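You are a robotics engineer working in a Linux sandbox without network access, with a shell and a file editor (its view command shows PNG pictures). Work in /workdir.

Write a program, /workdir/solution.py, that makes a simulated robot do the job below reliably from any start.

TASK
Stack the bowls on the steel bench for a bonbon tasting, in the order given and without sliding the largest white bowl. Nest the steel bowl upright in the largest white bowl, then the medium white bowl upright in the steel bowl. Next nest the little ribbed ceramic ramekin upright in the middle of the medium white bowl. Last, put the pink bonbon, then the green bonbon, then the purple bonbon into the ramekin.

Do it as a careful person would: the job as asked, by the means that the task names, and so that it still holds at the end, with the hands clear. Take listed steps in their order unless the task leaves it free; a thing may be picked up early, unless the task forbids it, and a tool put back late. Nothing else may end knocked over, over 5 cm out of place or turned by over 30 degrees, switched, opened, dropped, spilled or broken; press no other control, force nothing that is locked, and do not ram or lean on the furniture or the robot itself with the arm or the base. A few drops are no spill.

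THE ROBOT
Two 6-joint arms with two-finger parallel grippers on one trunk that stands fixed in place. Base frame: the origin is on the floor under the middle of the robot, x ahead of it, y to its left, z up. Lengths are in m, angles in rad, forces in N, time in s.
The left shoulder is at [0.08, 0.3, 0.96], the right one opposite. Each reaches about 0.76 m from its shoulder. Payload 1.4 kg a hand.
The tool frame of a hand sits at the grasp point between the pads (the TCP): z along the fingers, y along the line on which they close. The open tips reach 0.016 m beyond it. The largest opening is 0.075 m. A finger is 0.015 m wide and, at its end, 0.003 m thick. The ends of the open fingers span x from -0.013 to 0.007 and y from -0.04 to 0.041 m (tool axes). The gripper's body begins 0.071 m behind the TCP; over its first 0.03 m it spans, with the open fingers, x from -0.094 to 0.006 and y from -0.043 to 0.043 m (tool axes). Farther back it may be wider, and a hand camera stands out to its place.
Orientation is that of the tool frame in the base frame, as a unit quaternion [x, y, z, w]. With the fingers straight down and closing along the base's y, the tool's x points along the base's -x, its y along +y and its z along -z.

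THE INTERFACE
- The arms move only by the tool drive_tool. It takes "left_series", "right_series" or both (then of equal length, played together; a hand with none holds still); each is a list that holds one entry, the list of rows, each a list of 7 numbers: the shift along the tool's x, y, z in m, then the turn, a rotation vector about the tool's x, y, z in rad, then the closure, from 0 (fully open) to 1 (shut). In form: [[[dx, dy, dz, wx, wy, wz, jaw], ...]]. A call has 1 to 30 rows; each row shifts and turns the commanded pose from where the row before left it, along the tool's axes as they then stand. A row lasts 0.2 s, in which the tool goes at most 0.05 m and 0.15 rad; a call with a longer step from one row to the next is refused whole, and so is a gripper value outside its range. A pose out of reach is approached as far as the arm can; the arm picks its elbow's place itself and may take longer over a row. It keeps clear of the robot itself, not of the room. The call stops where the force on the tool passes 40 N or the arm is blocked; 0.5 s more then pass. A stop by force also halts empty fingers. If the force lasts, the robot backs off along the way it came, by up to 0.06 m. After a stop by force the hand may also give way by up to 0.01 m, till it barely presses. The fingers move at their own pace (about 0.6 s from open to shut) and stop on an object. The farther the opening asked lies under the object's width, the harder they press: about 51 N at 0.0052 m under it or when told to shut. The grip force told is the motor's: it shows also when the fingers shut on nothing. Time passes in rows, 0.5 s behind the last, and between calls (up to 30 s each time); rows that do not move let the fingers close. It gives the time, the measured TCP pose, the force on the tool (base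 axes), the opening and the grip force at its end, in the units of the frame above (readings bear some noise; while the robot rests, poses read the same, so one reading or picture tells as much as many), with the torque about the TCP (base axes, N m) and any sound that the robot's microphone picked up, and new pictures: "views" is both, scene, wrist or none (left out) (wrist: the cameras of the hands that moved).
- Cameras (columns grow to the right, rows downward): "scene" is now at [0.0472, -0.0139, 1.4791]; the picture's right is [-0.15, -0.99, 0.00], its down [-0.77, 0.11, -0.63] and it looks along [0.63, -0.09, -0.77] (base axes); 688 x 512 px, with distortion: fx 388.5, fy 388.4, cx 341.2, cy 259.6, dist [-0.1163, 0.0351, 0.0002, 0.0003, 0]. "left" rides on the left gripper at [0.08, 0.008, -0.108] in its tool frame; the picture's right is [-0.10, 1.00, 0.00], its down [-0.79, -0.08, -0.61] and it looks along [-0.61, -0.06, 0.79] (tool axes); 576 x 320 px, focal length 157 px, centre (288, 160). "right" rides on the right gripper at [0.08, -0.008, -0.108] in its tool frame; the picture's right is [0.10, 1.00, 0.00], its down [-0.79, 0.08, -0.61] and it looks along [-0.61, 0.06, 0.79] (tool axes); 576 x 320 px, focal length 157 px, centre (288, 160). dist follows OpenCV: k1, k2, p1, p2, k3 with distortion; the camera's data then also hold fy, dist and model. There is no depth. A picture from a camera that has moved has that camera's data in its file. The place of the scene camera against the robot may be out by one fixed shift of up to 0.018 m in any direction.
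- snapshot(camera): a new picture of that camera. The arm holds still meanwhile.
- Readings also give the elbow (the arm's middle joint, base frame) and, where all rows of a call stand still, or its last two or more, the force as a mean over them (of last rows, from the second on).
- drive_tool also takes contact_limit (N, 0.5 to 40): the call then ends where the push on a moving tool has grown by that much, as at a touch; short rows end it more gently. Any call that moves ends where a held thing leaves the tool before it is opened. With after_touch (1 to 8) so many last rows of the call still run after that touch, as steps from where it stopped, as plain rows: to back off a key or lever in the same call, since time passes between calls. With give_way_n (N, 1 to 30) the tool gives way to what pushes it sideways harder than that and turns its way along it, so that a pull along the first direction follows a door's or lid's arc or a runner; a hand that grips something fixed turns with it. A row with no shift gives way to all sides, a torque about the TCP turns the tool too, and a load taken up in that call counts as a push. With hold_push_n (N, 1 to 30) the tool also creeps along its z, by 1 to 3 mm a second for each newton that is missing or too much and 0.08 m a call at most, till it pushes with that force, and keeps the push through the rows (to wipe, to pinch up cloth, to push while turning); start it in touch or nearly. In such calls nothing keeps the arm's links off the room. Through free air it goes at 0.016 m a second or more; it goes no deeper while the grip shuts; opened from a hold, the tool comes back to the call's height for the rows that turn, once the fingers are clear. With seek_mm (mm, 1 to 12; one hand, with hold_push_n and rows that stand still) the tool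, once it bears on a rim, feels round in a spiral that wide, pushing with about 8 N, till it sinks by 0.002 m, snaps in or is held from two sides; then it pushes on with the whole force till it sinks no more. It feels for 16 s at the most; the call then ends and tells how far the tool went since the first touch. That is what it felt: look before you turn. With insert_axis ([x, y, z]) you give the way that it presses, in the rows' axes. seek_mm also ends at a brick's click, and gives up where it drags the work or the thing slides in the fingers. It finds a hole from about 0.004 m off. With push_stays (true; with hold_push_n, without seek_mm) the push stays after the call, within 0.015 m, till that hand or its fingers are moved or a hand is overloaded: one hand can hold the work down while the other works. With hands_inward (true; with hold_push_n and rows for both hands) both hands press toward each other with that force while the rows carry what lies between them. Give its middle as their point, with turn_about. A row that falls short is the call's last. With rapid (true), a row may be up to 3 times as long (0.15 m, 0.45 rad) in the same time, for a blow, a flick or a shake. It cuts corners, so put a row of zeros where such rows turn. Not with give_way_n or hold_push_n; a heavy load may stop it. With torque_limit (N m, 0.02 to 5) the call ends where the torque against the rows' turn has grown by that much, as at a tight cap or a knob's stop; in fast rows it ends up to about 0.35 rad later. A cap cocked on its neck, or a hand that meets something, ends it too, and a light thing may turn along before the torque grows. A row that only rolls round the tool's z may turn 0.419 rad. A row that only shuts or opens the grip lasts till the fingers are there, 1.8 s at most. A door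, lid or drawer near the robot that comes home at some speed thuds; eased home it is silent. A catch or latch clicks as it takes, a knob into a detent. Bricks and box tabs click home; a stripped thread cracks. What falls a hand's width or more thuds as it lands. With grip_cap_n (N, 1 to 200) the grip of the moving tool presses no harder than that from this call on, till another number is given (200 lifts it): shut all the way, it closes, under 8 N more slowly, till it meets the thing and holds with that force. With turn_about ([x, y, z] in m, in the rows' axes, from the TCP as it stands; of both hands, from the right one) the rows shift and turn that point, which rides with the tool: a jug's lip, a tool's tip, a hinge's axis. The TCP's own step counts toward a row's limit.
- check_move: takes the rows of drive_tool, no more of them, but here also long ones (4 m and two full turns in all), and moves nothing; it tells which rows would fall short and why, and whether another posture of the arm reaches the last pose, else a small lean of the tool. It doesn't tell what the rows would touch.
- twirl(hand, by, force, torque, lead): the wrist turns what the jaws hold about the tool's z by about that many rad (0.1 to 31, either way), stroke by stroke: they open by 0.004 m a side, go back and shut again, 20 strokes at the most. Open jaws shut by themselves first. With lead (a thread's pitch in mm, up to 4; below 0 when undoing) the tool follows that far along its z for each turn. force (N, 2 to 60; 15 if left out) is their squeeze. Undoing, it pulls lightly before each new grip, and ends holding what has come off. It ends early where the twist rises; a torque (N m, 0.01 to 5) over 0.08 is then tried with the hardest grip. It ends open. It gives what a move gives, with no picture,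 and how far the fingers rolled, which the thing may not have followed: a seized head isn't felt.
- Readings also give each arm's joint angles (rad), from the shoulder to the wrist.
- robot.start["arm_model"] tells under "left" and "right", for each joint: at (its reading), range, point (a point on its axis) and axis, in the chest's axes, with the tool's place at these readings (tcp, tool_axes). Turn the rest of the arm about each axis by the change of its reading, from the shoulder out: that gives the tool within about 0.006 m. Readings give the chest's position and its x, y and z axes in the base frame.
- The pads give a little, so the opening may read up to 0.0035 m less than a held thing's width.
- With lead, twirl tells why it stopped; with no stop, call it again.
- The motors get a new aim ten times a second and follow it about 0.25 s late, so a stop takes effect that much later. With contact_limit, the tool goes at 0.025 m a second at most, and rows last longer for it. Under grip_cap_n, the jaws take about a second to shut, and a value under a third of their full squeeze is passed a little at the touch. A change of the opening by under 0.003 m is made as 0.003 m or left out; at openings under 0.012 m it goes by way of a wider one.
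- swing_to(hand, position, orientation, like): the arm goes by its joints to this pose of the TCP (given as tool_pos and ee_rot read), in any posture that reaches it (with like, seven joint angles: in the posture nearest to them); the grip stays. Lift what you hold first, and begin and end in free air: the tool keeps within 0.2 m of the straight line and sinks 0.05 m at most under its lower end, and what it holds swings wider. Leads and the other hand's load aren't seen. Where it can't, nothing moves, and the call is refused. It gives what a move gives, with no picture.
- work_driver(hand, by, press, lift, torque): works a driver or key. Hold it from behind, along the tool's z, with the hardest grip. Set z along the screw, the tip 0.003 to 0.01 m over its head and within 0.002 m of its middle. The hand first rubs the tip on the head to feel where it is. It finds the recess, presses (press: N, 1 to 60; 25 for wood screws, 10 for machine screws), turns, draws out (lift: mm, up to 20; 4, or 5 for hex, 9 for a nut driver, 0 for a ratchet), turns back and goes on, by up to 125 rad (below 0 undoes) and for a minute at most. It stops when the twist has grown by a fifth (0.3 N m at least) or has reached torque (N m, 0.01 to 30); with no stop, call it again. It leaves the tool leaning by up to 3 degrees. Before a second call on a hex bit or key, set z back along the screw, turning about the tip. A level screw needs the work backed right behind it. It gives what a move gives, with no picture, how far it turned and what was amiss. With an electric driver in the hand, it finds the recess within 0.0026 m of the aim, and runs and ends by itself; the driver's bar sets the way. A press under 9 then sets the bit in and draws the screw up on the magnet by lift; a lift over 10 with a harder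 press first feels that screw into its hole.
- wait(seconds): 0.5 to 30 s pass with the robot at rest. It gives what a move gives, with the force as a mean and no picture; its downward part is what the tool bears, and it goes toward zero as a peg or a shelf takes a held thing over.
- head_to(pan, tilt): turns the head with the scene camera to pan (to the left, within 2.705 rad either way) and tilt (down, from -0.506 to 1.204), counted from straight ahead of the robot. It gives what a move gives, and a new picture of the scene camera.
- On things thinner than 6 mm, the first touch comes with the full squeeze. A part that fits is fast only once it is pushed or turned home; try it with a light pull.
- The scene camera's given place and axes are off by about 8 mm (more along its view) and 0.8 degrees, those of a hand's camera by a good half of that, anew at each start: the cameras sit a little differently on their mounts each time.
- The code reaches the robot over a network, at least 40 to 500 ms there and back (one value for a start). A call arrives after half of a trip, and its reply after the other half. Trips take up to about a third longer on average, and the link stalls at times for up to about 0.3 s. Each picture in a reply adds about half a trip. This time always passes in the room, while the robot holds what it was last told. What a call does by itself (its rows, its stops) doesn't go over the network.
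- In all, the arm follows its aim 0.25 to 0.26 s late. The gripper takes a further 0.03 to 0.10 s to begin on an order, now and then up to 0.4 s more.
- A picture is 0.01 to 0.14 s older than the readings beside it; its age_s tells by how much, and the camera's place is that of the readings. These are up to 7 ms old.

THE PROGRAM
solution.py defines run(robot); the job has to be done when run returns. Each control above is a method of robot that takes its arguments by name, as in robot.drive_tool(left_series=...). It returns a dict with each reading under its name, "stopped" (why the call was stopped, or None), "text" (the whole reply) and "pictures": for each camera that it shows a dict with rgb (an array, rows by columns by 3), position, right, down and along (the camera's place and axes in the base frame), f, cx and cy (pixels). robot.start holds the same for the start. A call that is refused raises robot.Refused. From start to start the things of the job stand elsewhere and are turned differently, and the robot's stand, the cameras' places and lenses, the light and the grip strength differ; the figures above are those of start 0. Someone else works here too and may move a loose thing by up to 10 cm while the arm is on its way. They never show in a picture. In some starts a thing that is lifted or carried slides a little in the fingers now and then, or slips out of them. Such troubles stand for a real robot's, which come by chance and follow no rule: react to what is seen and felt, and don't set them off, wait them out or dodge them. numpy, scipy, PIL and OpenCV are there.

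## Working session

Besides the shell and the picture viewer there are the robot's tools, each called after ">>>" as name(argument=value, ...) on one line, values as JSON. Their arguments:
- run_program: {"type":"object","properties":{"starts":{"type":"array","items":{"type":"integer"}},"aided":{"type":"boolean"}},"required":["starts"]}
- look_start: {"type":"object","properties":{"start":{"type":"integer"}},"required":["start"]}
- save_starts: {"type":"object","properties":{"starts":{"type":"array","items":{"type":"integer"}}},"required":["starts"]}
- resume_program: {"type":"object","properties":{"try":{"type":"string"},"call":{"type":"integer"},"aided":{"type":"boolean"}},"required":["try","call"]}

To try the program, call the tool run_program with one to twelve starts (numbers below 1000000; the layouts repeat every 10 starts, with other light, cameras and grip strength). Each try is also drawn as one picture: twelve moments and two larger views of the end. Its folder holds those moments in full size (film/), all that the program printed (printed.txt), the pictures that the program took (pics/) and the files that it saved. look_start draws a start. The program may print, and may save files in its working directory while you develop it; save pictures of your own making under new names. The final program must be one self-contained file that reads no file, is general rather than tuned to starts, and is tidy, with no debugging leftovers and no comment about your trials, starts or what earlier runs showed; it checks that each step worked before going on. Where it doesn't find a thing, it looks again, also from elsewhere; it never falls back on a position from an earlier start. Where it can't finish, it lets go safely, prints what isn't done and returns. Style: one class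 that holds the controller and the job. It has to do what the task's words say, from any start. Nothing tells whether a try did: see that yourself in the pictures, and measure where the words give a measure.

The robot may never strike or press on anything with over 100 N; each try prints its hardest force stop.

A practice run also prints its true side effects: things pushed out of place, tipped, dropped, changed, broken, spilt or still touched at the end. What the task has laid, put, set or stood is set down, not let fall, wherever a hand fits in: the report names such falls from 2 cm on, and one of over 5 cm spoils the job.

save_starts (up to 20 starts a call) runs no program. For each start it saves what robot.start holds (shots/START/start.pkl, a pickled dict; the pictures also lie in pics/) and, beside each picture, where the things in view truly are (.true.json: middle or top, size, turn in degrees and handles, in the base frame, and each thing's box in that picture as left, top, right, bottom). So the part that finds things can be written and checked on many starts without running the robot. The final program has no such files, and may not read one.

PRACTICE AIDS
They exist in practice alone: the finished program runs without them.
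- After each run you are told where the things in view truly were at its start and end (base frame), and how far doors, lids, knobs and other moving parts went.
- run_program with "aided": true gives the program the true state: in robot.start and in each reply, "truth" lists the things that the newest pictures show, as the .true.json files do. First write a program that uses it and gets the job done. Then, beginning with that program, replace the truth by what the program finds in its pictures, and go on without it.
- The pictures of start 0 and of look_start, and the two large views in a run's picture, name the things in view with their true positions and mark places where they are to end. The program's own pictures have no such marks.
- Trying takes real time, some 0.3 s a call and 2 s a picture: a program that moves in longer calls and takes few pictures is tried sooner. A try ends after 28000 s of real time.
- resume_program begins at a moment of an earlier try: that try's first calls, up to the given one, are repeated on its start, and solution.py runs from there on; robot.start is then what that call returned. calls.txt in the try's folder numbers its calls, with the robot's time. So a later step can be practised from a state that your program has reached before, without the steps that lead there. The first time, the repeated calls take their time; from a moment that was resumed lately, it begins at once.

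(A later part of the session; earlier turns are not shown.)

```bash
cd /workdir/dev; ls; wc -l src/*; cat build.sh; cp -r src src_v7
```

```text
an1.py
an2.py
bl.py
build.sh
capscan.py
carry.py
chk.py
cl.py
cl2.py
closings.pkl
col.py
crop.py
crop2.py
crop3.py
crop4.py
decoy.py
e1.py
e11.py
e12.py
e13.py
e14.py
e15.py
ed.py
fing.py
fric.py
ga.py
gf.py
gf2.py
gg.py
grips.py
held.py
hf.py
ho.py
inhand.py
jw.py
k.py
kin.py
lib.py
look.py
m2.py
mine.py
near.py
ov.py
ov2.pkl
ov2.py
ov3.py
pin.py
prof.py
prof2.py
prof3.py
prof4.py
res4.pkl
rim.py
rp.py
rp1.py
show.py
slog.py
src
src_v1
src_v2
src_v3
src_v4
src_v5
src_v6
study.py
summ.py
t_plan.py
t_survey.py
vis.py
win.py
zoom.py
zr.py
   437 src/a_head.py
   419 src/b_see.py
   548 src/c_act.py
    87 src/d_dev.py
    69 src/x_exp.py
    61 src/x_exp10.py
    63 src/x_exp11.py
    47 src/x_exp2.py
    62 src/x_exp3.py
    53 src/x_exp4.py
    57 src/x_exp5.py
    59 src/x_exp6.py
    52 src/x_exp7.py
    62 src/x_exp8.py
    70 src/x_exp9.py
    16 src/x_jaw1.py
  2162 total
#!/bin/bash
cd /workdir/dev
if [ "$1" = clean ]; then cat src/a_head.py src/b_see.py src/c_act.py > ../solution.py; else cat src/a_head.py src/b_see.py src/c_act.py src/d_dev.py > ../solution.py; fi
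python -m py_compile ../solution.py && wc -l ../solution.py; rm -rf ../__pycache__
```

```bash
cd /workdir/dev; cat src/a_head.py
```

```text
"""Nests a steel bowl, a white bowl and a ramekin in a large bowl, then lays three bonbons in the ramekin.

One Kalman filter holds the places of the things together with the errors of the arms and cameras; each look fits the
things' outlines to the pictures. Grips are planned on a height map of the bench, and the soft joints are servoed to
their aims with their friction and load allowed for.
"""
from collections import Counter
from functools import partial
from types import SimpleNamespace

import cv2
import numpy as np
from scipy.ndimage import maximum_filter, maximum_filter1d
from scipy.spatial.transform import Rotation

X, Y, Z = np.eye(3)
ZERO = np.zeros(3)
MM = 0.001
BENCH = 0.9
MAP_SIZE = np.array([1200, 2200])
SIDE = {'left': 1, 'right': -1}
OTHER = {'left': 'right', 'right': 'left'}
TRIES = 12
CLIMB = 1.5  # how steeply a load rises ahead of what is in its way
DETOUR = 4  # the cost of passing a thing on to the other hand
MARGINS = 0.003, 0.007  # the least and the wished gap between the hand and the things
BOWL_REACH, BONBON_REACH = 0.77, 0.72  # how far from an arm's base these things can stand and still be taken

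# Ways to take a thing where room is short: the extra cost, the opening, and how far short of their aim the fingers stay.
BOWL_TAKES = (0, 0.032, 0), (3, 0.018, 0)
BONBON_TAKES = (0, 0.046, 0), (3, 0.039, 0), (12, 0.039, 0.004)

# The arm: link lengths, the TCP in the last joint's axes, and for each joint the range used, its dead band and how far
# it gives per N m. Near full stretch, STRETCH is a change of the joints that hardly moves the hand.
UPPER_ARM, FOREARM, WRIST, ELBOW_OFFSET = 0.264, 0.2523, 0.074, 0.24
TCP = np.array([0.044, 0, 0.1663])
LIMITS = np.array([[-2.4, 2.4], [-1.45, 1.98], [0.61, 2.95], [-1.46, 1.46], [0.12, 3.02], [-1.98, 1.98]])
DEAD_BAND = np.array([3, 12, 5, 4, 3.5, 2]) * 0.001
SOFTNESS = np.array([0.0125, 0.0125, 0.0125, 0.067, 0.067, 0.067])
STRETCH = np.array([0, 1, -2, 1, 0, 0])
MOST_BIAS = 0.06

# The hand, in tool axes: the lowest corner of a slanted finger and the edges that the hand's camera sees of one finger.
WIDEST, RELEASE = 0.075, 0.005
LIGHT_GRIP = 1.15
CORNER = np.array([0.005, 0, 0.0135])
FINGER_EDGES = (
    np.array([(6, 1.4, 10.3), (6.3, 6.1, -15.2), (5.8, 15.5, -36.1), (6.6, 21.2, -52.2)]) * MM,
    np.array([(-10.6, 0, 12.3), (-27.8, 0, -12.3), (-46.7, 0, -41.5)]) * MM,
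)


def shape(profile, wall=0, floor=0, pinch=29, bite=0, play=0, hue=None, narrowest=0, aim=0, lean=90):
    """A round thing, given in mm and degrees: its outer (radius, height) from the top down and the width at which the
    fingers take it. Of a bowl also its wall and floor, how deep it is taken and how far off the middle it may be
    nested. Of a bonbon its range of hues, the narrowest good grip, how far before its middle the fingers come down,
    and the lean beyond which they meet too little of its low flanks."""
    profile = np.array(profile) * MM
    takes, weight = (BONBON_TAKES, 0.1) if hue else (BOWL_TAKES, 2.0)
    return SimpleNamespace(profile=profile, radius=profile[:, 0].max(), height=profile[0, 1], foot=profile[-1, 0],
                           wall=wall * MM, floor=floor * MM, pinch=pinch * MM, bite=bite * MM, play=play * MM, hue=hue,
                           narrowest=narrowest * MM, aim=aim * MM, lean=np.radians(lean), takes=takes, weight=weight)


LARGE, STEEL, MEDIUM, RAMEKIN = BOWLS = 'large white bowl', 'steel bowl', 'medium white bowl', 'ramekin'
PINK, GREEN, PURPLE = BONBONS = 'pink bonbon', 'green bonbon', 'purple bonbon'
SHAPES = {
    LARGE: shape([(99.6, 86), (95.3, 64.5), (89.5, 43), (84.6, 30.1), (73.5, 17.2), (60.7, 6.9), (52, 0)],
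                 wall=3, floor=7),
    STEEL: shape([(85, 75), (80.4, 57), (75.8, 38), (71.6, 26.6), (62.2, 15.2), (46.2, 6.1), (42, 0)],
                 wall=2, floor=6.5, pinch=4.5, bite=14, play=4.5),
    MEDIUM: shape([(74.8, 71.5), (71.9, 53.2), (67.5, 35.5), (63.6, 24.8), (54.6, 14.2), (40, 5.7), (37, 0)],
                  wall=3, floor=7.5, pinch=5, bite=13, play=3.5),
    RAMEKIN: shape([(45, 46), (44, 20), (43, 0)], wall=4, floor=8, pinch=8, bite=13, play=2.5),
    PINK: shape([(14, 15), (14.5, 14), (14.5, 0)], hue=(327, 371), narrowest=21.5, aim=-1),
    GREEN: shape([(0.5, 24), (15.2, 6), (15.2, 0)], hue=(68, 132), narrowest=25.5, aim=3, lean=44),
    PURPLE: shape([(0.1, 19), (4.7, 18), (8.4, 15.6), (12.4, 10), (14.1, 5), (14.6, 0)],
                  hue=(260, 314), narrowest=25.5, aim=2.3, lean=30),
}
STRAY_HUE = 24, 56
STEPS = {STEEL: LARGE, MEDIUM: STEEL, RAMEKIN: MEDIUM, PINK: RAMEKIN, GREEN: RAMEKIN, PURPLE: RAMEKIN}


# Geometry. Poses are 4 x 4 matrices; these functions also take stacks of them.

def unit(v):
    return v / np.maximum(np.linalg.norm(v, axis=-1, keepdims=True), 1e-12)


def rigid(turn=ZERO, shift=ZERO):
    """The pose with this rotation vector and this origin."""
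    turn, shift = np.broadcast_arrays(np.asarray(turn, float), np.asarray(shift, float))
    pose = np.zeros(turn.shape[:-1] + (4, 4))
    pose[..., :3, :3] = Rotation.from_rotvec(turn.reshape(-1, 3).copy()).as_matrix().reshape(turn.shape + (3,))
    pose[..., :3, 3] = shift
    pose[..., 3, 3] = 1
    return pose


def along(axis, amount):
    return np.multiply.outer(amount, axis)


def from_axes(x, y, z, origin):
    pose = np.eye(4)
    pose[:3] = np.array([x, y, z, origin], float).T
    pose[:3, :3] = Rotation.from_matrix(pose[:3, :3]).as_matrix()
    return pose


def inverse(pose):
    result = np.swapaxes(pose, -1, -2).copy()
    result[..., :3, 3] = -(result[..., :3, :3] @ pose[..., :3, 3:])[..., 0]
    result[..., 3, :3] = 0
    return result


def apply(pose, points):
    return points @ np.swapaxes(pose[..., :3, :3], -1, -2) + pose[..., None, :3, 3]


def turned(pose, turn, pivot):
    """The pose after a turn about a point, both in base axes."""
    return rigid(turn, pivot) @ rigid(shift=-pivot) @ pose


def raised(pose, height):
    return rigid(shift=along(Z, height)) @ pose


def backed_off(pose, distance):
    """A hand's pose after drawing up and back within the plane between its fingers."""
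    return pose @ rigid(shift=distance * unit(unit(pose[2, :3] * [1, 0, 1]) - 0.4 * Z))


def difference(a, b):
    """The turn and the shift that lead from pose a to pose b, in a's axes."""
    step = inverse(a) @ b
    return Rotation.from_matrix(step[:3, :3]).as_rotvec(), step[:3, 3]


def between(a, b, step=0.025):
    """Poses along the straight way from a to b, without a."""
    turn, shift = difference(a, b)
    count = int(max(np.linalg.norm(shift) / step, np.linalg.norm(turn) / 0.14)) + 1
    part = np.arange(1, count + 1) / count
    return a @ rigid(along(turn, part), along(shift, part))


def ring(radius, height, angles):
    radius, height, angles = np.broadcast_arrays(radius, height, angles)
    return np.stack([radius * np.cos(angles), radius * np.sin(angles), height], -1)


def circle(count):
    return np.arange(count) * 2 * np.pi / count


def derivative(function, point):
    """A function's value and its slope along each of the point's entries."""
    values = function(point + np.vstack([np.zeros(len(point)), 1e-5 * np.eye(len(point))]))
    return values[0], np.moveaxis(values[1:] - values[0], 0, -1) / 1e-5


def cell(points):
    """The row and the column of the height map over these points."""
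    index = np.clip(np.rint(points[..., :2] / MM).astype(int) + [0, MAP_SIZE[1] // 2], 0, MAP_SIZE - 1)
    return index[..., 0], index[..., 1]


def clearing_rise(poses, points, relief):
    """How far each pose has to be raised for these points to clear the height map."""
    parts = (apply(part, points) for part in np.array_split(poses, len(poses) // 1000 + 1))
    return np.concatenate([(relief[cell(part)] - part[..., 2]).max(-1) for part in parts])


# The arm and the hand.

def arm_base(hand):
    return np.array([0.06, 0.3 * SIDE[hand], 0.96])


def span(hand, points):
    return np.linalg.norm(points[..., :2] - arm_base(hand)[:2], axis=-1)


def within_reach(points, reach):
    return (np.minimum(span('left', points), span('right', points)) < reach) & (points[..., 0] > 0.4)


def outward(hand, point):
    """The level direction from an arm's base to a point."""
    return unit((point - arm_base(hand)) * [1, 1, 0])


def heading(hand, point):
    return np.arctan2(*outward(hand, point)[1::-1])


def arm_frames(hand, q):
    """The frames of shoulder, elbow, wrist, last joint and TCP at these joint angles."""
    side = SIDE[hand]
    yaw, lift, bend, pitch, swivel, roll = np.moveaxis(q, -1, 0)
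    shoulder = rigid(along(Z, -side * yaw), arm_base(hand)) @ rigid(along(Y, lift), 0.02 * X)
    elbow = shoulder @ rigid(along(Y, bend - ELBOW_OFFSET), UPPER_ARM * Z)
    wrist = elbow @ rigid(along(Y, pitch + ELBOW_OFFSET), FOREARM * Z)
    last = wrist @ rigid(along(X, side * (np.pi / 2 - swivel)), WRIST * Z) @ rigid(along(Z, -side * roll))
    return shoulder, elbow, wrist, last, last @ rigid(shift=TCP)


def arm_joints(hand, pose):
    """The joint angles for a TCP pose; out of reach, the elbow's angle comes out below its range."""
    side, axes = SIDE[hand], pose[..., :3, :3]
    last = pose[..., :3, 3] - axes @ TCP - arm_base(hand)
    yaw = np.arctan2(last[..., 1], last[..., 0])
    cos, sin = np.cos(yaw)[..., None], np.sin(yaw)[..., None]
    ahead = cos * axes[..., 0, :] + sin * axes[..., 1, :]
    across = cos * axes[..., 1, :] - sin * axes[..., 0, :]
    lean = (np.arctan2(ahead[..., 2], axes[..., 2, 2]) + 1) % (2 * np.pi) - 1
    out = np.hypot(last[..., 0], last[..., 1]) - WRIST * np.sin(lean) - 0.02
    up = last[..., 2] - WRIST * np.cos(lean)
    stretch = (out ** 2 + up ** 2 - UPPER_ARM ** 2 - FOREARM ** 2) / (2 * UPPER_ARM * FOREARM)
    bend = np.where(stretch > 1, 1 - stretch, np.arccos(np.clip(stretch, -1, 1)))
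    lift = np.arctan2(out, up) - np.arctan2(FOREARM * np.sin(bend), UPPER_ARM + FOREARM * np.cos(bend))
    swivel = np.pi / 2 + side * np.arcsin(np.clip(across[..., 2], -1, 1))
    roll = -side * np.arctan2(across[..., 0], across[..., 1])
    return np.stack([-side * yaw, lift, bend + ELBOW_OFFSET, lean - lift - bend - ELBOW_OFFSET, swivel, roll], -1)


def pointing(position, yaw, pitch):
    """A TCP pose whose fingers lean out from straight down by pitch, toward this yaw, and close level."""
    return rigid(yaw * Z, position) @ rigid((np.pi - pitch) * Y)


def parking_pose(hand):
    return pointing([0.25, 0.55 * SIDE[hand], 1.1], SIDE[hand] * np.pi / 4, np.pi / 6)


def finger_points(opening):
    """Points on the faces of both fingers, closest together near the tips."""
    z = np.array([16, 12, 8, 4, 0, -4, -8, -12, -16, -21, -26, -31, -36, -42, -48, -55, -62, -71]) * MM
    thickness = np.interp(-z, np.array([-16, 15, 36, 52]) * MM, np.array([2.5, 6, 15.5, 21]) * MM)
    under = np.minimum(0.007, CORNER.sum() - z)
    upper = -np.interp(-z, np.array([-16, 10, 22, 34, 42, 50]) * MM, np.array([8, 27, 42, 60, 75, 94]) * MM)
    faces = (0, 0), (0, 0.5), (0, 1), (0.2, 1), (0.45, 1), (0.7, 1), (1, 1), (1, 0), (0.5, 0)
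    one = np.vstack([np.c_[under + a * (upper - under), opening / 2 + b * thickness, z] for a, b in faces])
    return np.vstack([one, one * [1, -1, 1]])


def camera_stalk(hand):
    """Points along the stalk of a hand's camera; the last is the middle of the camera's body."""
    return np.linspace([-0.015, 0, -0.125], [0.087, 0.009 * SIDE[hand], -0.117], 11)


def hand_points(hand, opening):
    """Points on the fingers, around the underside of the gripper's body and around its camera."""
    body = [(x, y, z) for x in (0.01, -0.04) for y in np.linspace(-0.05, 0.05, 7) for z in (-0.07, -0.087, -0.104)]
    stalk = camera_stalk(hand)[:, None] + ring(0.01, [0.008, -0.008] * 2, circle(4))
    ball = np.vstack([ring(np.cos(a), np.sin(a), circle(8)) for a in np.linspace(-1.2, 1.2, 5)])
    return np.vstack([finger_points(opening), body, camera_stalk(hand)[-1] + 0.023 * ball, stalk.reshape(-1, 3)])


# The things.

def skin(thing):
    """Points on a thing's outside."""
    radii, heights = thing.profile[::-1].T
    return np.vstack([ring(np.interp(height, heights, radii), height, circle(16 if thing.hue else 36))
                      for height in np.linspace(0, thing.height, 7)])


def grips_on(thing):
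    """The hand's poses, in the thing's axes, for taking a bowl by the side of its rim or a bonbon by its flanks, and
    their costs."""
    if thing.hue:
        down, corner, senses = -Z, 0.003 * Z - thing.aim * Y, (1,)
    else:
        (radius, height), (lower_radius, lower_height) = thing.profile[:2]
        down, senses = unit(np.array([lower_radius - radius, 0, lower_height - height])), (1, -1)
        corner = np.array([radius - thing.wall / 2, 0, height]) + thing.bite * down
    poses, costs = [], []
    for pitch in np.radians(np.arange(24 if thing.hue else 28, 65, 4)):
        cos, sin = np.cos(pitch), np.sin(pitch)
        overhang = thing.bite * sin / cos - min(thing.bite * cos / sin, 0.015 * cos)
        for sense in senses:
            x, z = sin * down - cos * sense * Y, cos * down + sin * sense * Y
            poses.append(from_axes(x, np.cross(z, x), z, corner + 0.4 * overhang * sense * Y) @ rigid(shift=-CORNER))
            costs.append((max(pitch - thing.lean, 0) / 0.09) ** 2)
    return np.array(poses), np.array(costs)


def outline(thing, eye, step):
    """Points and tangents of a thing's silhouette and a bowl's rim as seen from the eye, all in the thing's axes."""
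    profile, facing = thing.profile, np.arctan2(eye[1], eye[0])
    slope = np.diff(profile[:, 0]) / np.diff(profile[:, 1])
    grazing = np.arccos(np.clip((profile[:-1, 0] + slope * (eye[2] - profile[:-1, 1])) / np.hypot(*eye[:2]), -1, 1))
    curves = []
    if thing.wall:
        from_above = eye[2] > thing.height + 0.004
        angles = np.linspace(-1, 1, 61) * (np.pi if from_above else grazing[0])
        inner_edge = np.clip(2 * np.cos(angles) + 0.5, 0, 1) * from_above
        curves.append(ring(thing.radius - thing.wall * inner_edge, thing.height, facing + angles))
    corners = np.array([(angle, *profile[i + end]) for i, angle in enumerate(grazing) for end in (0, 1)])
    grazed = np.flatnonzero(np.sin(corners[:, 0]) > 1e-6)
    if len(grazed):
        corners = corners[max(grazed[0] - 1, 0):grazed[-1] + 2]
        place = np.linspace(0, len(corners) - 1, 8 * len(corners))
        angle, radius, height = (np.interp(place, np.arange(len(corners)), column) for column in corners.T)
        curves += [ring(radius, height, facing + sense * angle) for sense in (1, -1)]
    points, tangents = sample(curves, step)
    clear_of_shadow = points[:, 2] > 0.11 * thing.height
    return points[clear_of_shadow], tangents[clear_of_shadow]


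def sample(curves, step):
    """Evenly spaced points on some polylines, and the tangents there."""
    points, tangents = [np.zeros((0, 3))], [np.zeros((0, 3))]
    for curve in curves:
        length = np.r_[0, np.cumsum(np.linalg.norm(np.diff(curve, axis=0), axis=1))]
        place = np.arange(step / 2, length[-1], step)
        behind, here, ahead = (np.stack([np.interp(place + shift, length, column) for column in curve.T], -1)
                               for shift in (-MM, 0, MM))
        points.append(here)
        tangents.append(unit(ahead - behind))
    return np.vstack(points), np.vstack(tangents)


def behind_wall(thing, points, eye):
    """Which points a bowl hides from the eye, all in the bowl's axes."""
    sight = unit(eye - points)
    nearest = -((points - Z * thing.height / 2) * sight).sum(1)
    reach = np.maximum(nearest[:, None] + np.linspace(-1.15, 1.15, 40) * thing.radius, 0)
    ray = points[:, None] + np.minimum(reach, np.linalg.norm(eye - points, axis=1)[:, None])[..., None] * sight[:, None]
    wall = np.interp(ray[..., 2], thing.profile[::-1, 1], thing.profile[::-1, 0], left=0)
    inside = np.hypot(ray[..., 0], ray[..., 1]) < wall
    below_rim = ray[:, 1:, 2] + ray[:, :-1, 2] < 2 * thing.height + 0.002
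    return ((inside[:, 1:] != inside[:, :-1]) & below_rim).any(1)


def top_heights(thing, margin):
    """The height of a thing's upper surface at each mm from its axis, widened by the margin."""
    radius, (outer, height) = np.arange(0, thing.radius + margin + 2 * MM, MM), thing.profile.T
    if thing.hue:
        top = np.interp(radius, outer[:-1], height[:-1])
    else:
        top = np.maximum(np.interp(radius, outer[::-1] - thing.wall, height[::-1]), thing.floor)
    top[radius > thing.radius] = -1
    return maximum_filter1d(top, 2 * round(margin / MM) + 1)


# The pictures.

def make_view(camera, picture):
    """A picture with its lens, its gradients, its hues and the distance to the nearest edge of each direction."""
    rgb = picture['rgb'].astype(np.float32)
    soft = cv2.GaussianBlur(16 * np.sqrt(rgb + 8), (0, 0), 0.8)
    dx, dy = cv2.Sobel(soft, -1, 1, 0) / 8, cv2.Sobel(soft, -1, 0, 1) / 8
    xx, yy, xy = (dx * dx).mean(-1), (dy * dy).mean(-1), (dx * dy).mean(-1)
    strength, normal = np.sqrt(xx + yy), np.arctan2(2 * xy, xx - yy) / 2
    grain = max(np.percentile(strength, 30), 0.25)
    edges = cv2.Canny(*((40 * strength * part(normal)).astype(np.int16) for part in (np.cos, np.sin)),
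                      80 * grain, 160 * grain, L2gradient=True) > 0
    distance = [cv2.distanceTransform((~edges | (np.abs(np.sin(normal - angle)) > 0.34)).astype(np.uint8),
                                      cv2.DIST_L2, 3) for angle in circle(12) / 2]
    grey = rgb.mean(-1)
    light = (grey >= np.percentile(grey, 50)) & (rgb.max(-1) < 250)
    white = np.median(rgb[light] / grey[light][:, None], axis=0) if light.any() else np.ones(3, np.float32)
    hsv = cv2.cvtColor(cv2.GaussianBlur(rgb, (0, 0), 0.7) / white / 255, cv2.COLOR_RGB2HSV)
    patches = {name: blobs(hsv, *SHAPES[name].hue) for name in BONBONS}
    patches[PINK] = [blob for blob in patches[PINK] if blob.saturation < 0.5]
    return SimpleNamespace(
        camera=camera, size=np.array(rgb.shape[1::-1]), dx=dx, dy=dy, grain=grain, distance=np.array(distance),
        hsv=hsv, blobs=patches,
        focal=np.array([picture['f'], picture.get('fy', picture['f'])]),
        centre=np.array([picture['cx'], picture['cy']]), dist=np.array(picture.get('dist', np.zeros(5)), float))


def camera_pose(picture):
    return from_axes(picture['right'], picture['down'], picture['along'], picture['position'])


def to_pixels(view, points):
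    flat = points[..., :2] / np.maximum(points[..., 2:], MM)
    square = np.minimum(flat[..., :1] ** 2 + flat[..., 1:] ** 2, 3)
    return flat * (1 + view.dist[0] * square + view.dist[1] * square ** 2) * view.focal + view.centre


def to_ray(view, pixel):
    flat = cv2.undistortPoints(((pixel - view.centre) / view.focal).reshape(1, 1, 2), np.eye(3), view.dist)
    return np.r_[flat.ravel(), 1]


def edge_distance(view, pixels, normals):
    """How far each pixel lies from an edge with about this normal."""
    direction = np.rint(np.arctan2(normals[..., 1], normals[..., 0]) * 12 / np.pi).astype(int) % 12
    index = np.clip(np.rint(pixels).astype(int), 0, view.size - 1)
    return view.distance[direction, index[..., 1], index[..., 0]]


def nearest_edges(view, pixels, normals, reach):
    """For each pixel the offset along its normal to the best edge within reach, and that edge's clarity (0 to 1)."""
    offsets = np.arange(-reach, reach + 0.1, 0.5)
    line = (pixels[:, None] + offsets[:, None] * normals[:, None]).astype(np.float32)
    dx, dy = (cv2.remap(image, line[..., 0], line[..., 1], cv2.INTER_CUBIC) for image in (view.dx, view.dy))
    nx, ny = normals.T[:, :, None, None]
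    across, lengthwise = (np.sqrt((part ** 2).mean(-1)) for part in (dx * nx + dy * ny, dx * ny - dy * nx))
    before, here, after = across[:, :-2], across[:, 1:-1], across[:, 2:]
    clarity = np.maximum(across - 1.5 * lengthwise - view.grain, 0)[:, 1:-1] * (here >= np.maximum(before, after))
    best = np.arange(len(pixels)), np.argmax(np.sqrt(clarity) * np.exp(-(offsets[1:-1] / reach) ** 2 * 2), axis=1)
    fine = 0.25 * (before - after)[best] / np.minimum((before + after - 2 * here)[best], -1e-6)
    return offsets[1:-1][best[1]] + np.clip(fine, -0.5, 0.5), clarity[best] / (clarity[best] + 3 * view.grain)


def patch(pixels):
    """The middle and the area of the hull of some pixels."""
    moments = cv2.moments(cv2.convexHull(pixels.astype(np.float32)))
    if moments['m00'] < 1:
        return pixels.mean(0), 1.0
    return np.array([moments['m10'], moments['m01']]) / moments['m00'], moments['m00']


def blobs(hsv, low, high):
    """The patches with hues in this range, less their pale reflections, each with its middle, area and saturation."""
    hues, saturation, value = np.moveaxis(hsv, -1, 0)
    mask = ((hues - low) % 360 < high - low) & (saturation > 0.19) & (saturation * value > 0.018)
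    mask = cv2.morphologyEx(mask.astype(np.uint8), cv2.MORPH_OPEN, np.ones((3, 3), np.uint8))
    count, labels, boxes, _ = cv2.connectedComponentsWithStats(mask)
    found = []
    for label in range(1, count):
        left, top, width, height, size = boxes[label]
        if size >= 12:
            box = np.s_[top:top + height, left:left + width]
            own = labels[box] == label
            typical = np.median(saturation[box][own])
            middle, area = patch(np.argwhere(own & (saturation[box] > 0.78 * typical))[:, ::-1] + [left, top])
            found.append(SimpleNamespace(middle=middle, area=area + 2 * area ** 0.5, saturation=typical))
    return found
```

```bash
cd /workdir/dev; sed -n 1,420p src/c_act.py
```

```text
    def snapshot(self, camera):
        picture = self.robot.snapshot(camera=camera)['pictures'][camera]
        if camera in SIDE:
            return make_view(camera + ' camera', picture)
        self.frames[camera].before = camera_pose(picture)
        return make_view(camera, picture)

    def turn_head(self, pan):
        """Turns the head; most of the scene camera's error goes along with it."""
        if pan != self.head:
            self.head = pan
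            self.robot.head_to(pan=pan, tilt=0.75)
            self.read(self.robot.wait(seconds=0.5))
            self.doubt('scene', 0.002, 0.002)

    def scan(self, pan):
        self.turn_head(pan)
        view = self.snapshot('scene')
        self.find_missing([view], self.find_on_bench)
        self.find_strays(view)
        self.turn_head(0)

    def peer(self, hand, pose, find):
        """Searches from this pose of a hand, if the hands are empty."""
        if not any(map(self.held, SIDE)):
            self.travel(hand, pose)
            self.find_missing([self.snapshot('scene'), self.snapshot(hand)], find)
            self.park(hand)

    def survey(self):
        """Looks for all that is not known: straight ahead, down into the bowls with a hand rolled so that its camera
        sees steeply, with the head turned, and with each hand's camera along the bench."""
        self.scan(0)
        if self.missing(self.handled) and LARGE in self.frames:
            above = self.place_of(LARGE) + 0.19 * Z
            hand = min(SIDE, key=lambda hand: span(hand, above))
            pose = pointing(above - 0.02 * outward(hand, above), heading(hand, above), 0.6)
            self.peer(hand, pose @ rigid(SIDE[hand] * np.pi / 2 * Z), self.find_in_bowls)
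        for pan in 0.4, -0.4:
            if self.missing():
                self.scan(pan)
        for hand, side in SIDE.items():
            if self.missing():
                self.peer(hand, pointing([0.52, 0.3 * side, 1.1], -0.5 * side, 0.7), self.find_on_bench)
        for name in self.missing(self.laid) if RAMEKIN in self.frames else ():
            print(f'The {name} is not seen; it was let go in the {RAMEKIN} and shows nowhere else.')
            self.nest(name, RAMEKIN, -0.022 * X, 0.004)

    def look(self, hand, needed):
        """Updates all from the scene camera and this hand's camera, and checks that the needed thing is in its place.
        Another thing that is not seen on the bench is sought there, and else taken to be hidden."""
        views = [self.snapshot('scene'), self.snapshot(hand)]
        verdicts = self.update(views, [hand] * (not self.arms[hand].calibrated))
        if needed and (verdicts[needed].gone or not verdicts[needed].cameras and not any(map(self.held, SIDE))):
            self.forget(needed)
            raise RuntimeError(f'The {needed} is not seen where it was expected.')
        for name in self.contents(None):
            if verdicts[name].gone:
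                frame, before = self.frames.pop(name), (self.state.copy(), self.covariance.copy())
                self.find_on_bench(views[:1], name)
                if name not in self.frames:
                    self.frames[name], (self.state, self.covariance) = frame, before
        return verdicts

    # Moving.

    def joints_for(self, hand, poses):
        """The joint readings at which the hand truly has these poses."""
        error = self.state[self.slot[hand]]
        return arm_joints(hand, poses @ inverse(rigid(error[:3], error[3:]))) - self.state[self.slot[hand + ' joints']]

    def slack(self, hand, poses):
        """How far the joints stay from the ends of their ranges."""
        q = self.joints_for(hand, poses)
        return np.minimum(q - LIMITS[:, 0], LIMITS[:, 1] - q).min(-1)

    def in_hand(self, hand):
        """The pose of what a hand holds, in the hand's axes."""
        return inverse(self.pose(hand)) @ self.pose(self.held(hand))

    def leaned(self, hand, pose):
        """The pose, with the hand leaned out no more than it takes to reach it; what it holds keeps its place."""
        held = self.held(hand)
        pivot = pose @ self.in_hand(hand) @ rigid(shift=SHAPES[held].height / 2 * Z) if held else pose
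        turns = along(np.cross(outward(hand, pose[:3, 3]), Z), np.radians(np.arange(0, 45, 0.5)))
        options = turned(pose, turns, pivot[:3, 3])
        return options[np.argmax(np.minimum(self.slack(hand, options), 0))]

    def swing(self, hand, q):
        """Sends the arm to these joint angles outright, after which its commanded pose is known."""
        pose = self.arms[hand].command = arm_frames(hand, q)[-1]
        self.read(self.robot.swing_to(hand=hand, position=pose[:3, 3].tolist(), like=np.insert(q, 2, 0).tolist(),
                                      orientation=Rotation.from_matrix(pose[:3, :3]).as_quat().tolist()))

    def send(self, hand, poses, **options):
        """Leads the commanded pose through these poses, one row each."""
        arm, rows = self.arms[hand], []
        for pose in poses:
            for part in between(arm.command, pose, 0.045):
                turn, shift = difference(arm.command, part)
                rows.append([*shift.tolist(), *turn.tolist(), arm.closure])
                arm.command = part
        for first in range(0, len(rows), 30):
            reply = self.robot.drive_tool(views='none', **{hand + '_series': [rows[first:first + 30]]}, **options)
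            self.read(reply)
            trouble = reply['stopped'] or next((key for key in reply if 'out of reach' in key), None)
            if trouble:
                self.swing(hand, np.clip(arm.q + arm.bias, *LIMITS.T))
                raise RuntimeError(f'The {hand} arm stopped: {trouble}')

    def drive(self, hand, goals, pace):
        """Moves through these joint readings. The command leads each moving joint by its dead band, and every joint
        by its bias, which is learnt from where the joints come to rest."""
        arm = self.arms[hand]
        start, sense, commands = arm.q, np.zeros(6), []
        for goal in goals:
            turn, shift = difference(arm_frames(hand, start)[-1], arm_frames(hand, goal)[-1])
            length = max(np.linalg.norm(shift), np.linalg.norm(turn) / 4, np.abs(goal - start).max() / 6)
            sense = np.where(np.abs(goal - start) > 0.0015, np.sign(goal - start), sense)
            commands += list(np.linspace(start, goal, int(length / pace) + 2)[1:] + arm.bias + DEAD_BAND * sense)
            start = goal
        arm.parked = False
        self.send(hand, arm_frames(hand, np.array(commands + commands[-1:]))[-1])
        arm.bias = np.clip(arm.bias + 0.5 * (goals[-1] - arm.q), -MOST_BIAS, MOST_BIAS)

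    def follow(self, hand, poses, pace, corrections):
        """Takes the hand through these true poses, then corrects what is left of the error. The shoulder has the
        widest dead band, so the elbow and the wrist make up for its small errors."""
        arm = self.arms[hand]
        goals = [np.clip(self.joints_for(hand, self.leaned(hand, pose)), *LIMITS.T) for pose in poses]
        self.drive(hand, goals, pace)
        for _ in range(corrections):
            turn, shift = difference(*arm_frames(hand, np.array([arm.q, goals[-1]]))[-1])
            if np.linalg.norm(shift) < 0.0015 and np.linalg.norm(turn) < 0.018:
                break
            self.drive(hand, [goals[-1] + np.clip((arm.q - goals[-1])[1], -0.005, 0.005) * STRETCH], pace)

    def move(self, hand, pose, corrections, pace=0.01):
        self.follow(hand, between(self.pose(hand), pose), pace, corrections)

    def travel(self, hand, goal, come_down=True):
        """Goes up, across and down to the goal, clear of all that is or may be on the bench. An empty hand stays
        high; a load is carried low and rises only where something is in its way."""
        start, body, held = self.pose(hand), hand_points(hand, self.arms[hand].opening), self.held(hand)
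        relief = np.maximum(self.relief(0.012), BENCH + max([0] + [SHAPES[name].height for name in self.missing()]))
        path = np.array([start, *between(start, goal, 0.02)])
        if held:
            body = np.vstack([body, apply(self.in_hand(hand), skin(SHAPES[held]))])
        else:
            path[:, 2, 3] = path[:, 2, 3].max()
        apart = np.linalg.norm(path[:, None, :2, 3] - path[:, :2, 3], axis=-1)
        for _ in range(3):
            rise = clearing_rise(np.array([self.leaned(hand, pose) for pose in path]), body, relief) + 0.013
            path[:, 2, 3] += np.maximum((rise - (CLIMB if held else 0) * apart).max(1), 0)
        down = between(path[-1], goal) if come_down else []
        self.follow(hand, [*between(start, path[0]), *path[1:], *down], 0.025, 0)

    def set_jaws(self, hand, opening, **options):
        arm = self.arms[hand]
        arm.closure = float(np.clip(1 - opening / WIDEST, 0, 1))
        reply = self.robot.drive_tool(views='none', **{hand + '_series': [[[0] * 6 + [arm.closure]]]}, **options)
        self.read(reply)
        if reply['stopped']:
            arm.command = arm_frames(hand, arm.q)[-1]

    def ease(self, hand, bias):
        """Lets the arm rest where it is, without pressing."""
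        arm = self.arms[hand]
        arm.bias = bias
        self.send(hand, [arm_frames(hand, arm.q + bias)[-1]] * 2)

    def touch_down(self, hand, pose):
        """Lowers the fingertips on to the bench at this pose and leaves them pressing lightly, straight down."""
        arm = self.arms[hand]
        self.move(hand, raised(pose, 0.006), 2)
        bias = arm.bias
        self.move(hand, raised(pose, -0.005), 0)
        self.ease(hand, bias - self.sag(hand, CORNER, 1.3))
        arm.bias = bias

    def let_go(self, hand, opening):
        """Opens the fingers. With half the bias for the load, the joints' friction holds the hand still both before
        and after."""
        self.ease(hand, self.arms[hand].bias / 2)
        self.set_jaws(hand, opening)
        self.arms[hand].bias = np.zeros(6)

    def park(self, hand):
        if not self.arms[hand].parked:
            self.travel(hand, parking_pose(hand))
            self.arms[hand].parked = True

    def clear_view(self):
        """Brings both hands from in front of the bench to the sides."""
        up = [[0, 0, -0.04, 0, 0, 0, 0]] * 2
        self.read(self.robot.drive_tool(left_series=[up], right_series=[up], views='none'))
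        for hand, arm in self.arms.items():
            self.swing(hand, arm_joints(hand, parking_pose(hand)))
            arm.parked = True

    def calibrate(self, hand):
        """Finds where a hand and its camera truly are by a look at the bowls and at its own fingers."""
        self.park(OTHER[hand])
        self.set_jaws(hand, WIDEST)
        for distance, height in (0.2, 0.18), (0.26, 0.16), (0.15, 0.21):
            foot = self.place_of(LARGE)
            self.travel(hand, pointing(foot - distance * outward(hand, foot) + height * Z, heading(hand, foot), 0.6))
            if hand + ' camera' in self.look(hand, LARGE)[LARGE].cameras:
                self.arms[hand].calibrated = True
                return
        raise RuntimeError(f"The {hand} hand's camera does not find the {LARGE}.")

    # Planning.

    def relief(self, margin):
        """A height map of the bench in cells of a mm, with all things that are in no hand widened by the margin."""
        heights = np.zeros(MAP_SIZE, np.float32)
        things = [(SHAPES[name], self.pose(name)) for name in self.known() if not self.carried(name)]
        for thing, pose in things + [(SHAPES[PINK], rigid(shift=place)) for place in self.strays]:
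            top = top_heights(thing, margin)
            dx, dy = np.mgrid[-len(top):len(top) + 1, -len(top):len(top) + 1]
            own = top[np.minimum(np.rint(np.hypot(dx, dy)).astype(int), len(top) - 1)]
            own += pose[2, 3] - BENCH + (pose[2, 0] * dx + pose[2, 1] * dy) * MM
            row, column = cell(apply(pose, Z[None] * thing.height)[0])
            cells = np.clip(row + dx, 0, MAP_SIZE[0] - 1), np.clip(column + dy, 0, MAP_SIZE[1] - 1)
            heights[cells] = np.maximum(heights[cells], own)
        return heights + BENCH

    def strain(self, hand, poses):
        """A cost for poses near the arm's limits or with the wrist in the scene camera's way."""
        slack = self.slack(hand, poses)
        eye, tips, wrist = self.place_of('scene'), poses[..., :3, 3], apply(poses, -TCP[None])[..., 0, :]
        aside = np.linalg.norm(np.cross(wrist - eye, unit(tips - eye)), axis=-1)
        return np.where(slack > 0, 0.15 / (np.abs(slack) + 0.1), np.inf) + np.maximum(1 - aside / 0.12, 0)

    def rate_takes(self, hand, pose, grips, gape):
        """For each grip its best heading on the thing at this pose: the costs and the grips so turned."""
        options = rigid(along(Z, circle(72))) @ grips[:, None]
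        poses = pose @ options
        cost = self.strain(hand, poses)
        able, body = np.isfinite(cost), hand_points(hand, gape)
        tight, loose = (np.maximum(clearing_rise(poses[able], body, self.relief(margin)), 0) for margin in MARGINS)
        cost[able] += np.where(tight > 0.004, np.inf, tight / MM) + np.minimum(loose / 0.01, 3)
        best = np.arange(len(grips)), cost.argmin(1)
        return cost[best], options[best]

    def slots(self, name, target):
        """Offsets from the seat at which a thing may be set down, with their costs. A bowl may go a little aside to
        leave the outer finger more room. The bonbons lie side by side, the first two at the ramekin's far side."""
        if not isinstance(target, str):
            return ZERO[None], np.zeros(1)
        if name in BOWLS:
            return np.vstack([ZERO, ring(SHAPES[name].play, 0, circle(8))]), np.r_[0, [0.5] * 8]
        seat, offsets = self.seat(target), np.mgrid[-7:8, -7:8, :1].reshape(3, -1).T * 0.003
        offsets = offsets[np.linalg.norm(offsets, axis=1) < 0.023]
        cost = np.zeros(len(offsets))
        for other in set(self.contents(target)) - {name}:
            apart = np.linalg.norm((seat + offsets - self.place_of(other))[:, :2], axis=1)
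            cost += np.maximum(0.034 - apart, 0) / 0.0015
        if name != BONBONS[-1]:
            away = outward(min(SIDE, key=lambda hand: span(hand, seat)), seat)
            cost += np.hypot(offsets @ away - 0.015, np.abs(offsets @ np.cross(Z, away)) - 0.017) / 0.002
        best = np.argsort(cost)[:30]
        return offsets[best], cost[best] - cost.min()

    def rate_lays(self, hand, name, target, grips):
        """For each grip the best way to set the thing down: the costs and its poses at release, seen from the seat."""
        thing, seat = SHAPES[name], self.seat(target)
        offsets, offset_cost = self.slots(name, target)
        tilts = np.radians([-16, -8, 0, 3, 6, 10, 16, 24] if name in BOWLS else [-10, 0, 7, 14, 21, 28, 35, 42])
        drop = thing.foot * np.abs(np.sin(tilts))
        releases = rigid(along(np.cross(outward(hand, seat), Z), tilts), offsets[:, None] + along(Z, drop))
        releases = releases[:, :, None] @ rigid(along(Z, circle(60)))
        base_cost = offset_cost[:, None, None] + np.abs(tilts[:, None]) * (12 if name in BOWLS else 4)
        base_cost, drop = (np.broadcast_to(part, releases.shape[:3]).ravel() for part in (base_cost, drop[:, None]))
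        releases = releases.reshape(-1, 4, 4)
        tight, loose = (self.relief(margin) for margin in MARGINS)
        costs, best = np.full(len(grips), np.inf), np.zeros_like(grips)
        for i, grip in enumerate(grips):
            body = hand_points(hand, thing.pinch + RELEASE)
            if name in BONBONS:
                body = np.vstack([body, apply(inverse(grip), skin(thing) * [0.8, 0.8, 1])])
            poses = rigid(shift=seat) @ releases @ grip
            able = np.flatnonzero(self.slack(hand, poses) > 0)
            if len(able):
                rise = np.maximum(clearing_rise(poses[able], body, tight), 0)
                poses = raised(poses[able], rise)
                fall = rise + drop[able]
                cost = base_cost[able] + (fall / 0.008) ** 2 + (np.maximum(fall - 0.018, 0) / 0.005) ** 2
                cost += self.strain(hand, poses)
                cost += np.clip(clearing_rise(poses, body, loose) / 0.008, 0, 2)
                cost[fall > (0.02 if name in BOWLS and isinstance(target, str) else 0.04)] = np.inf
                choice = cost.argmin()
                costs[i], best[i] = cost[choice], raised(releases[able[choice]], rise[choice])
        return costs, best

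    def free_spot(self, name, hands):
        """A free place on the bench, among the places where things have stood, that these hands reach best."""
        grid = np.stack(np.meshgrid(np.arange(0.4, 0.8, 0.01), np.arange(-0.6, 0.6, 0.01), [BENCH]), -1).reshape(-1, 3)
        bench = cv2.convexHull(np.array(self.footprints, np.float32)[:, :2].copy())
        room = np.array([cv2.pointPolygonTest(bench, tuple(point[:2]), True) for point in grid]) - SHAPES[name].foot
        gap = self.gap_around(grid, name)
        for place in self.strays:
            gap = np.minimum(gap, np.linalg.norm(grid - place, axis=1) - SHAPES[name].radius - 0.015)
        cost = np.maximum(np.max([span(hand, grid) for hand in hands], axis=0), 0.56)
        cost += 2 * np.maximum(0.045 - gap, 0) + np.maximum(0.03 - room, 0) / 2
        cost += 100 * (np.maximum(0.012 - gap, 0) + np.maximum(0.005 - room, 0))
        return grid[cost.argmin()]

    def plan(self, name):
        """The hand, the grip, the opening and the goal for the next move of a thing. Where the hand that can take it
        reaches the target badly, the goal is a spot on the bench from which the other hand takes it on."""
        thing, target, spot = SHAPES[name], STEPS[name], self.free_spot(name, SIDE)
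        grips, lean = grips_on(thing)
        direct = {hand: lean + self.rate_lays(hand, name, target, grips)[0] for hand in SIDE}
        ways = [(direct[hand], hand, target) for hand in SIDE]
        for hand in SIDE if name not in self.passed_on and self.gap_around(spot, name) > 0.01 else ():
            onward = self.rate_takes(OTHER[hand], rigid(shift=spot), grips, thing.takes[0][1])[0] + direct[OTHER[hand]]
            ways.append((lean + self.rate_lays(hand, name, spot, grips)[0] + onward.min() + DETOUR, hand, spot))
        plans = []
        for extra, gape, short in thing.takes:
            takes = {hand: self.rate_takes(hand, self.pose(name), rigid(shift=-short * Y) @ grips, gape)
                     for hand in SIDE}
            for cost, hand, goal in ways:
                cost = cost + takes[hand][0] + extra
                plans.append((cost.min(), hand, takes[hand][1][cost.argmin()], gape, goal))
        cost, *best = min(plans, key=lambda plan: plan[0])
        if not np.isfinite(cost):
            self.forget(name)
            raise RuntimeError(f'No grip reaches the {name}.')
        return best

    # The job.

    def holds(self, hand):
        """Whether the fingers press on something other than each other; a faint reading is taken again."""
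        arm = self.arms[hand]
        for _ in range(4):
            if arm.squeeze >= 0.4:
                return arm.opening > 0.0011
            self.read(self.robot.wait(seconds=0.5))
        return False

    def check_grip(self, hand):
        if not self.holds(hand):
            raise RuntimeError(f'The {hand} hand does not hold the {self.held(hand)}.')

    def sag(self, hand, point, weight):
        """The bias of the joints that bears this weight at a point in the hand's axes."""
        slope = derivative(lambda q: apply(arm_frames(hand, q)[-1], point[None])[..., 0, 2], self.arms[hand].q)[1]
        return SOFTNESS * slope * weight

    def close_in(self, hand, name, grip):
        """Brings the open fingers around a thing, looking again on the way, and gives the error that is left. A bonbon
        between the fingers lies in their shadow, so there it need not be seen."""
        self.travel(hand, backed_off(self.pose(name) @ grip, 0.07))
        self.look(hand, name)
        self.move(hand, backed_off(self.pose(name) @ grip, 0.03), 1, 0.015)
        self.look(hand, name)
        for _ in range(3):
            if name in BOWLS:
                self.move(hand, self.pose(name) @ grip, 3)
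                self.look(hand, name)
            else:
                self.touch_down(hand, self.pose(name) @ grip)
                self.update([self.snapshot('scene'), self.snapshot(hand)])
            error = self.place_of(hand) - (self.pose(name) @ grip)[:3, 3]
            if np.linalg.norm(error * [1, 1, 1 if name in BOWLS else 0.4]) < 0.0025:
                break
        if np.linalg.norm(error) > 0.008:
            raise RuntimeError(f'The {hand} hand does not get down to the {name}.')
        return error

    def pinch(self, hand, narrowest):
        """Closes on a bonbon anew and at most a mm farther each time, until a light grip lasts. Under a cap the fingers
        go in steps of 3 mm, or at first of 1 mm, until they are near their aim: asked for 4.2 mm, they go 4 or 6 mm.
        Drag on the bench feels like a grip, but goes once the arm eases off."""
        arm, reached = self.arms[hand], 0.0345
        for _ in range(90):
            self.set_jaws(hand, reached + 0.005)
            self.set_jaws(hand, max(arm.opening - 0.0042, reached + 0.0004), grip_cap_n=2)
            if arm.squeeze > LIGHT_GRIP:
                self.ease(hand, arm.bias)
                self.read(self.robot.wait(seconds=1))
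                if arm.squeeze > LIGHT_GRIP and arm.opening < reached + 0.0004:
                    return True
            reached = min(reached, arm.opening)
            if reached < narrowest:
                break
        return False

    def clamp(self, hand, width):
        """Shuts on a bowl's wall."""
        self.set_jaws(hand, 0)
        return self.holds(hand) and self.arms[hand].opening < width + 0.004

    def next_trial(self, hand, name, grip):
        """How far ahead to take a bonbon, and how narrow a grip will do. In a miss the fingers squeeze it out away from
        themselves, so the aim follows it; if it has stayed in its place, it may lie on its side."""
        miss, thing = self.misses.get(name), SHAPES[name]
        trial = SimpleNamespace(hand=hand, place=self.place_of(name), ahead=unit(grip[:3, 2] * [1, 1, 0]), aim=0,
                                narrowest=thing.narrowest)
        if miss and name in BONBONS:
            pushed = (trial.place - miss.place) @ miss.ahead
            if abs(pushed) < 0.0015:
                trial.narrowest = max(miss.narrowest - 0.004, 0.0135)
            elif abs(pushed) < 0.03 and hand == miss.hand:
                trial.aim = np.clip(miss.aim + 0.0016 * np.sign(pushed), -0.005, 0.005)
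        return trial

    def take(self, hand, name, grip, gape):
        """Picks a thing up, and checks that it has come along."""
        arm, thing, trial = self.arms[hand], SHAPES[name], self.next_trial(hand, name, grip)
        grip = rigid(shift=trial.aim * trial.ahead) @ grip
        self.set_jaws(hand, gape, grip_cap_n=200)
        trial.aim += self.close_in(hand, name, grip) @ trial.ahead
        self.misses[name] = trial
        if not (self.clamp(hand, thing.pinch) if name in BOWLS else self.pinch(hand, trial.narrowest)):
            self.let_go(hand, gape)
            self.doubt(name, 0, np.array([0.008, 0.008, 0]))
```

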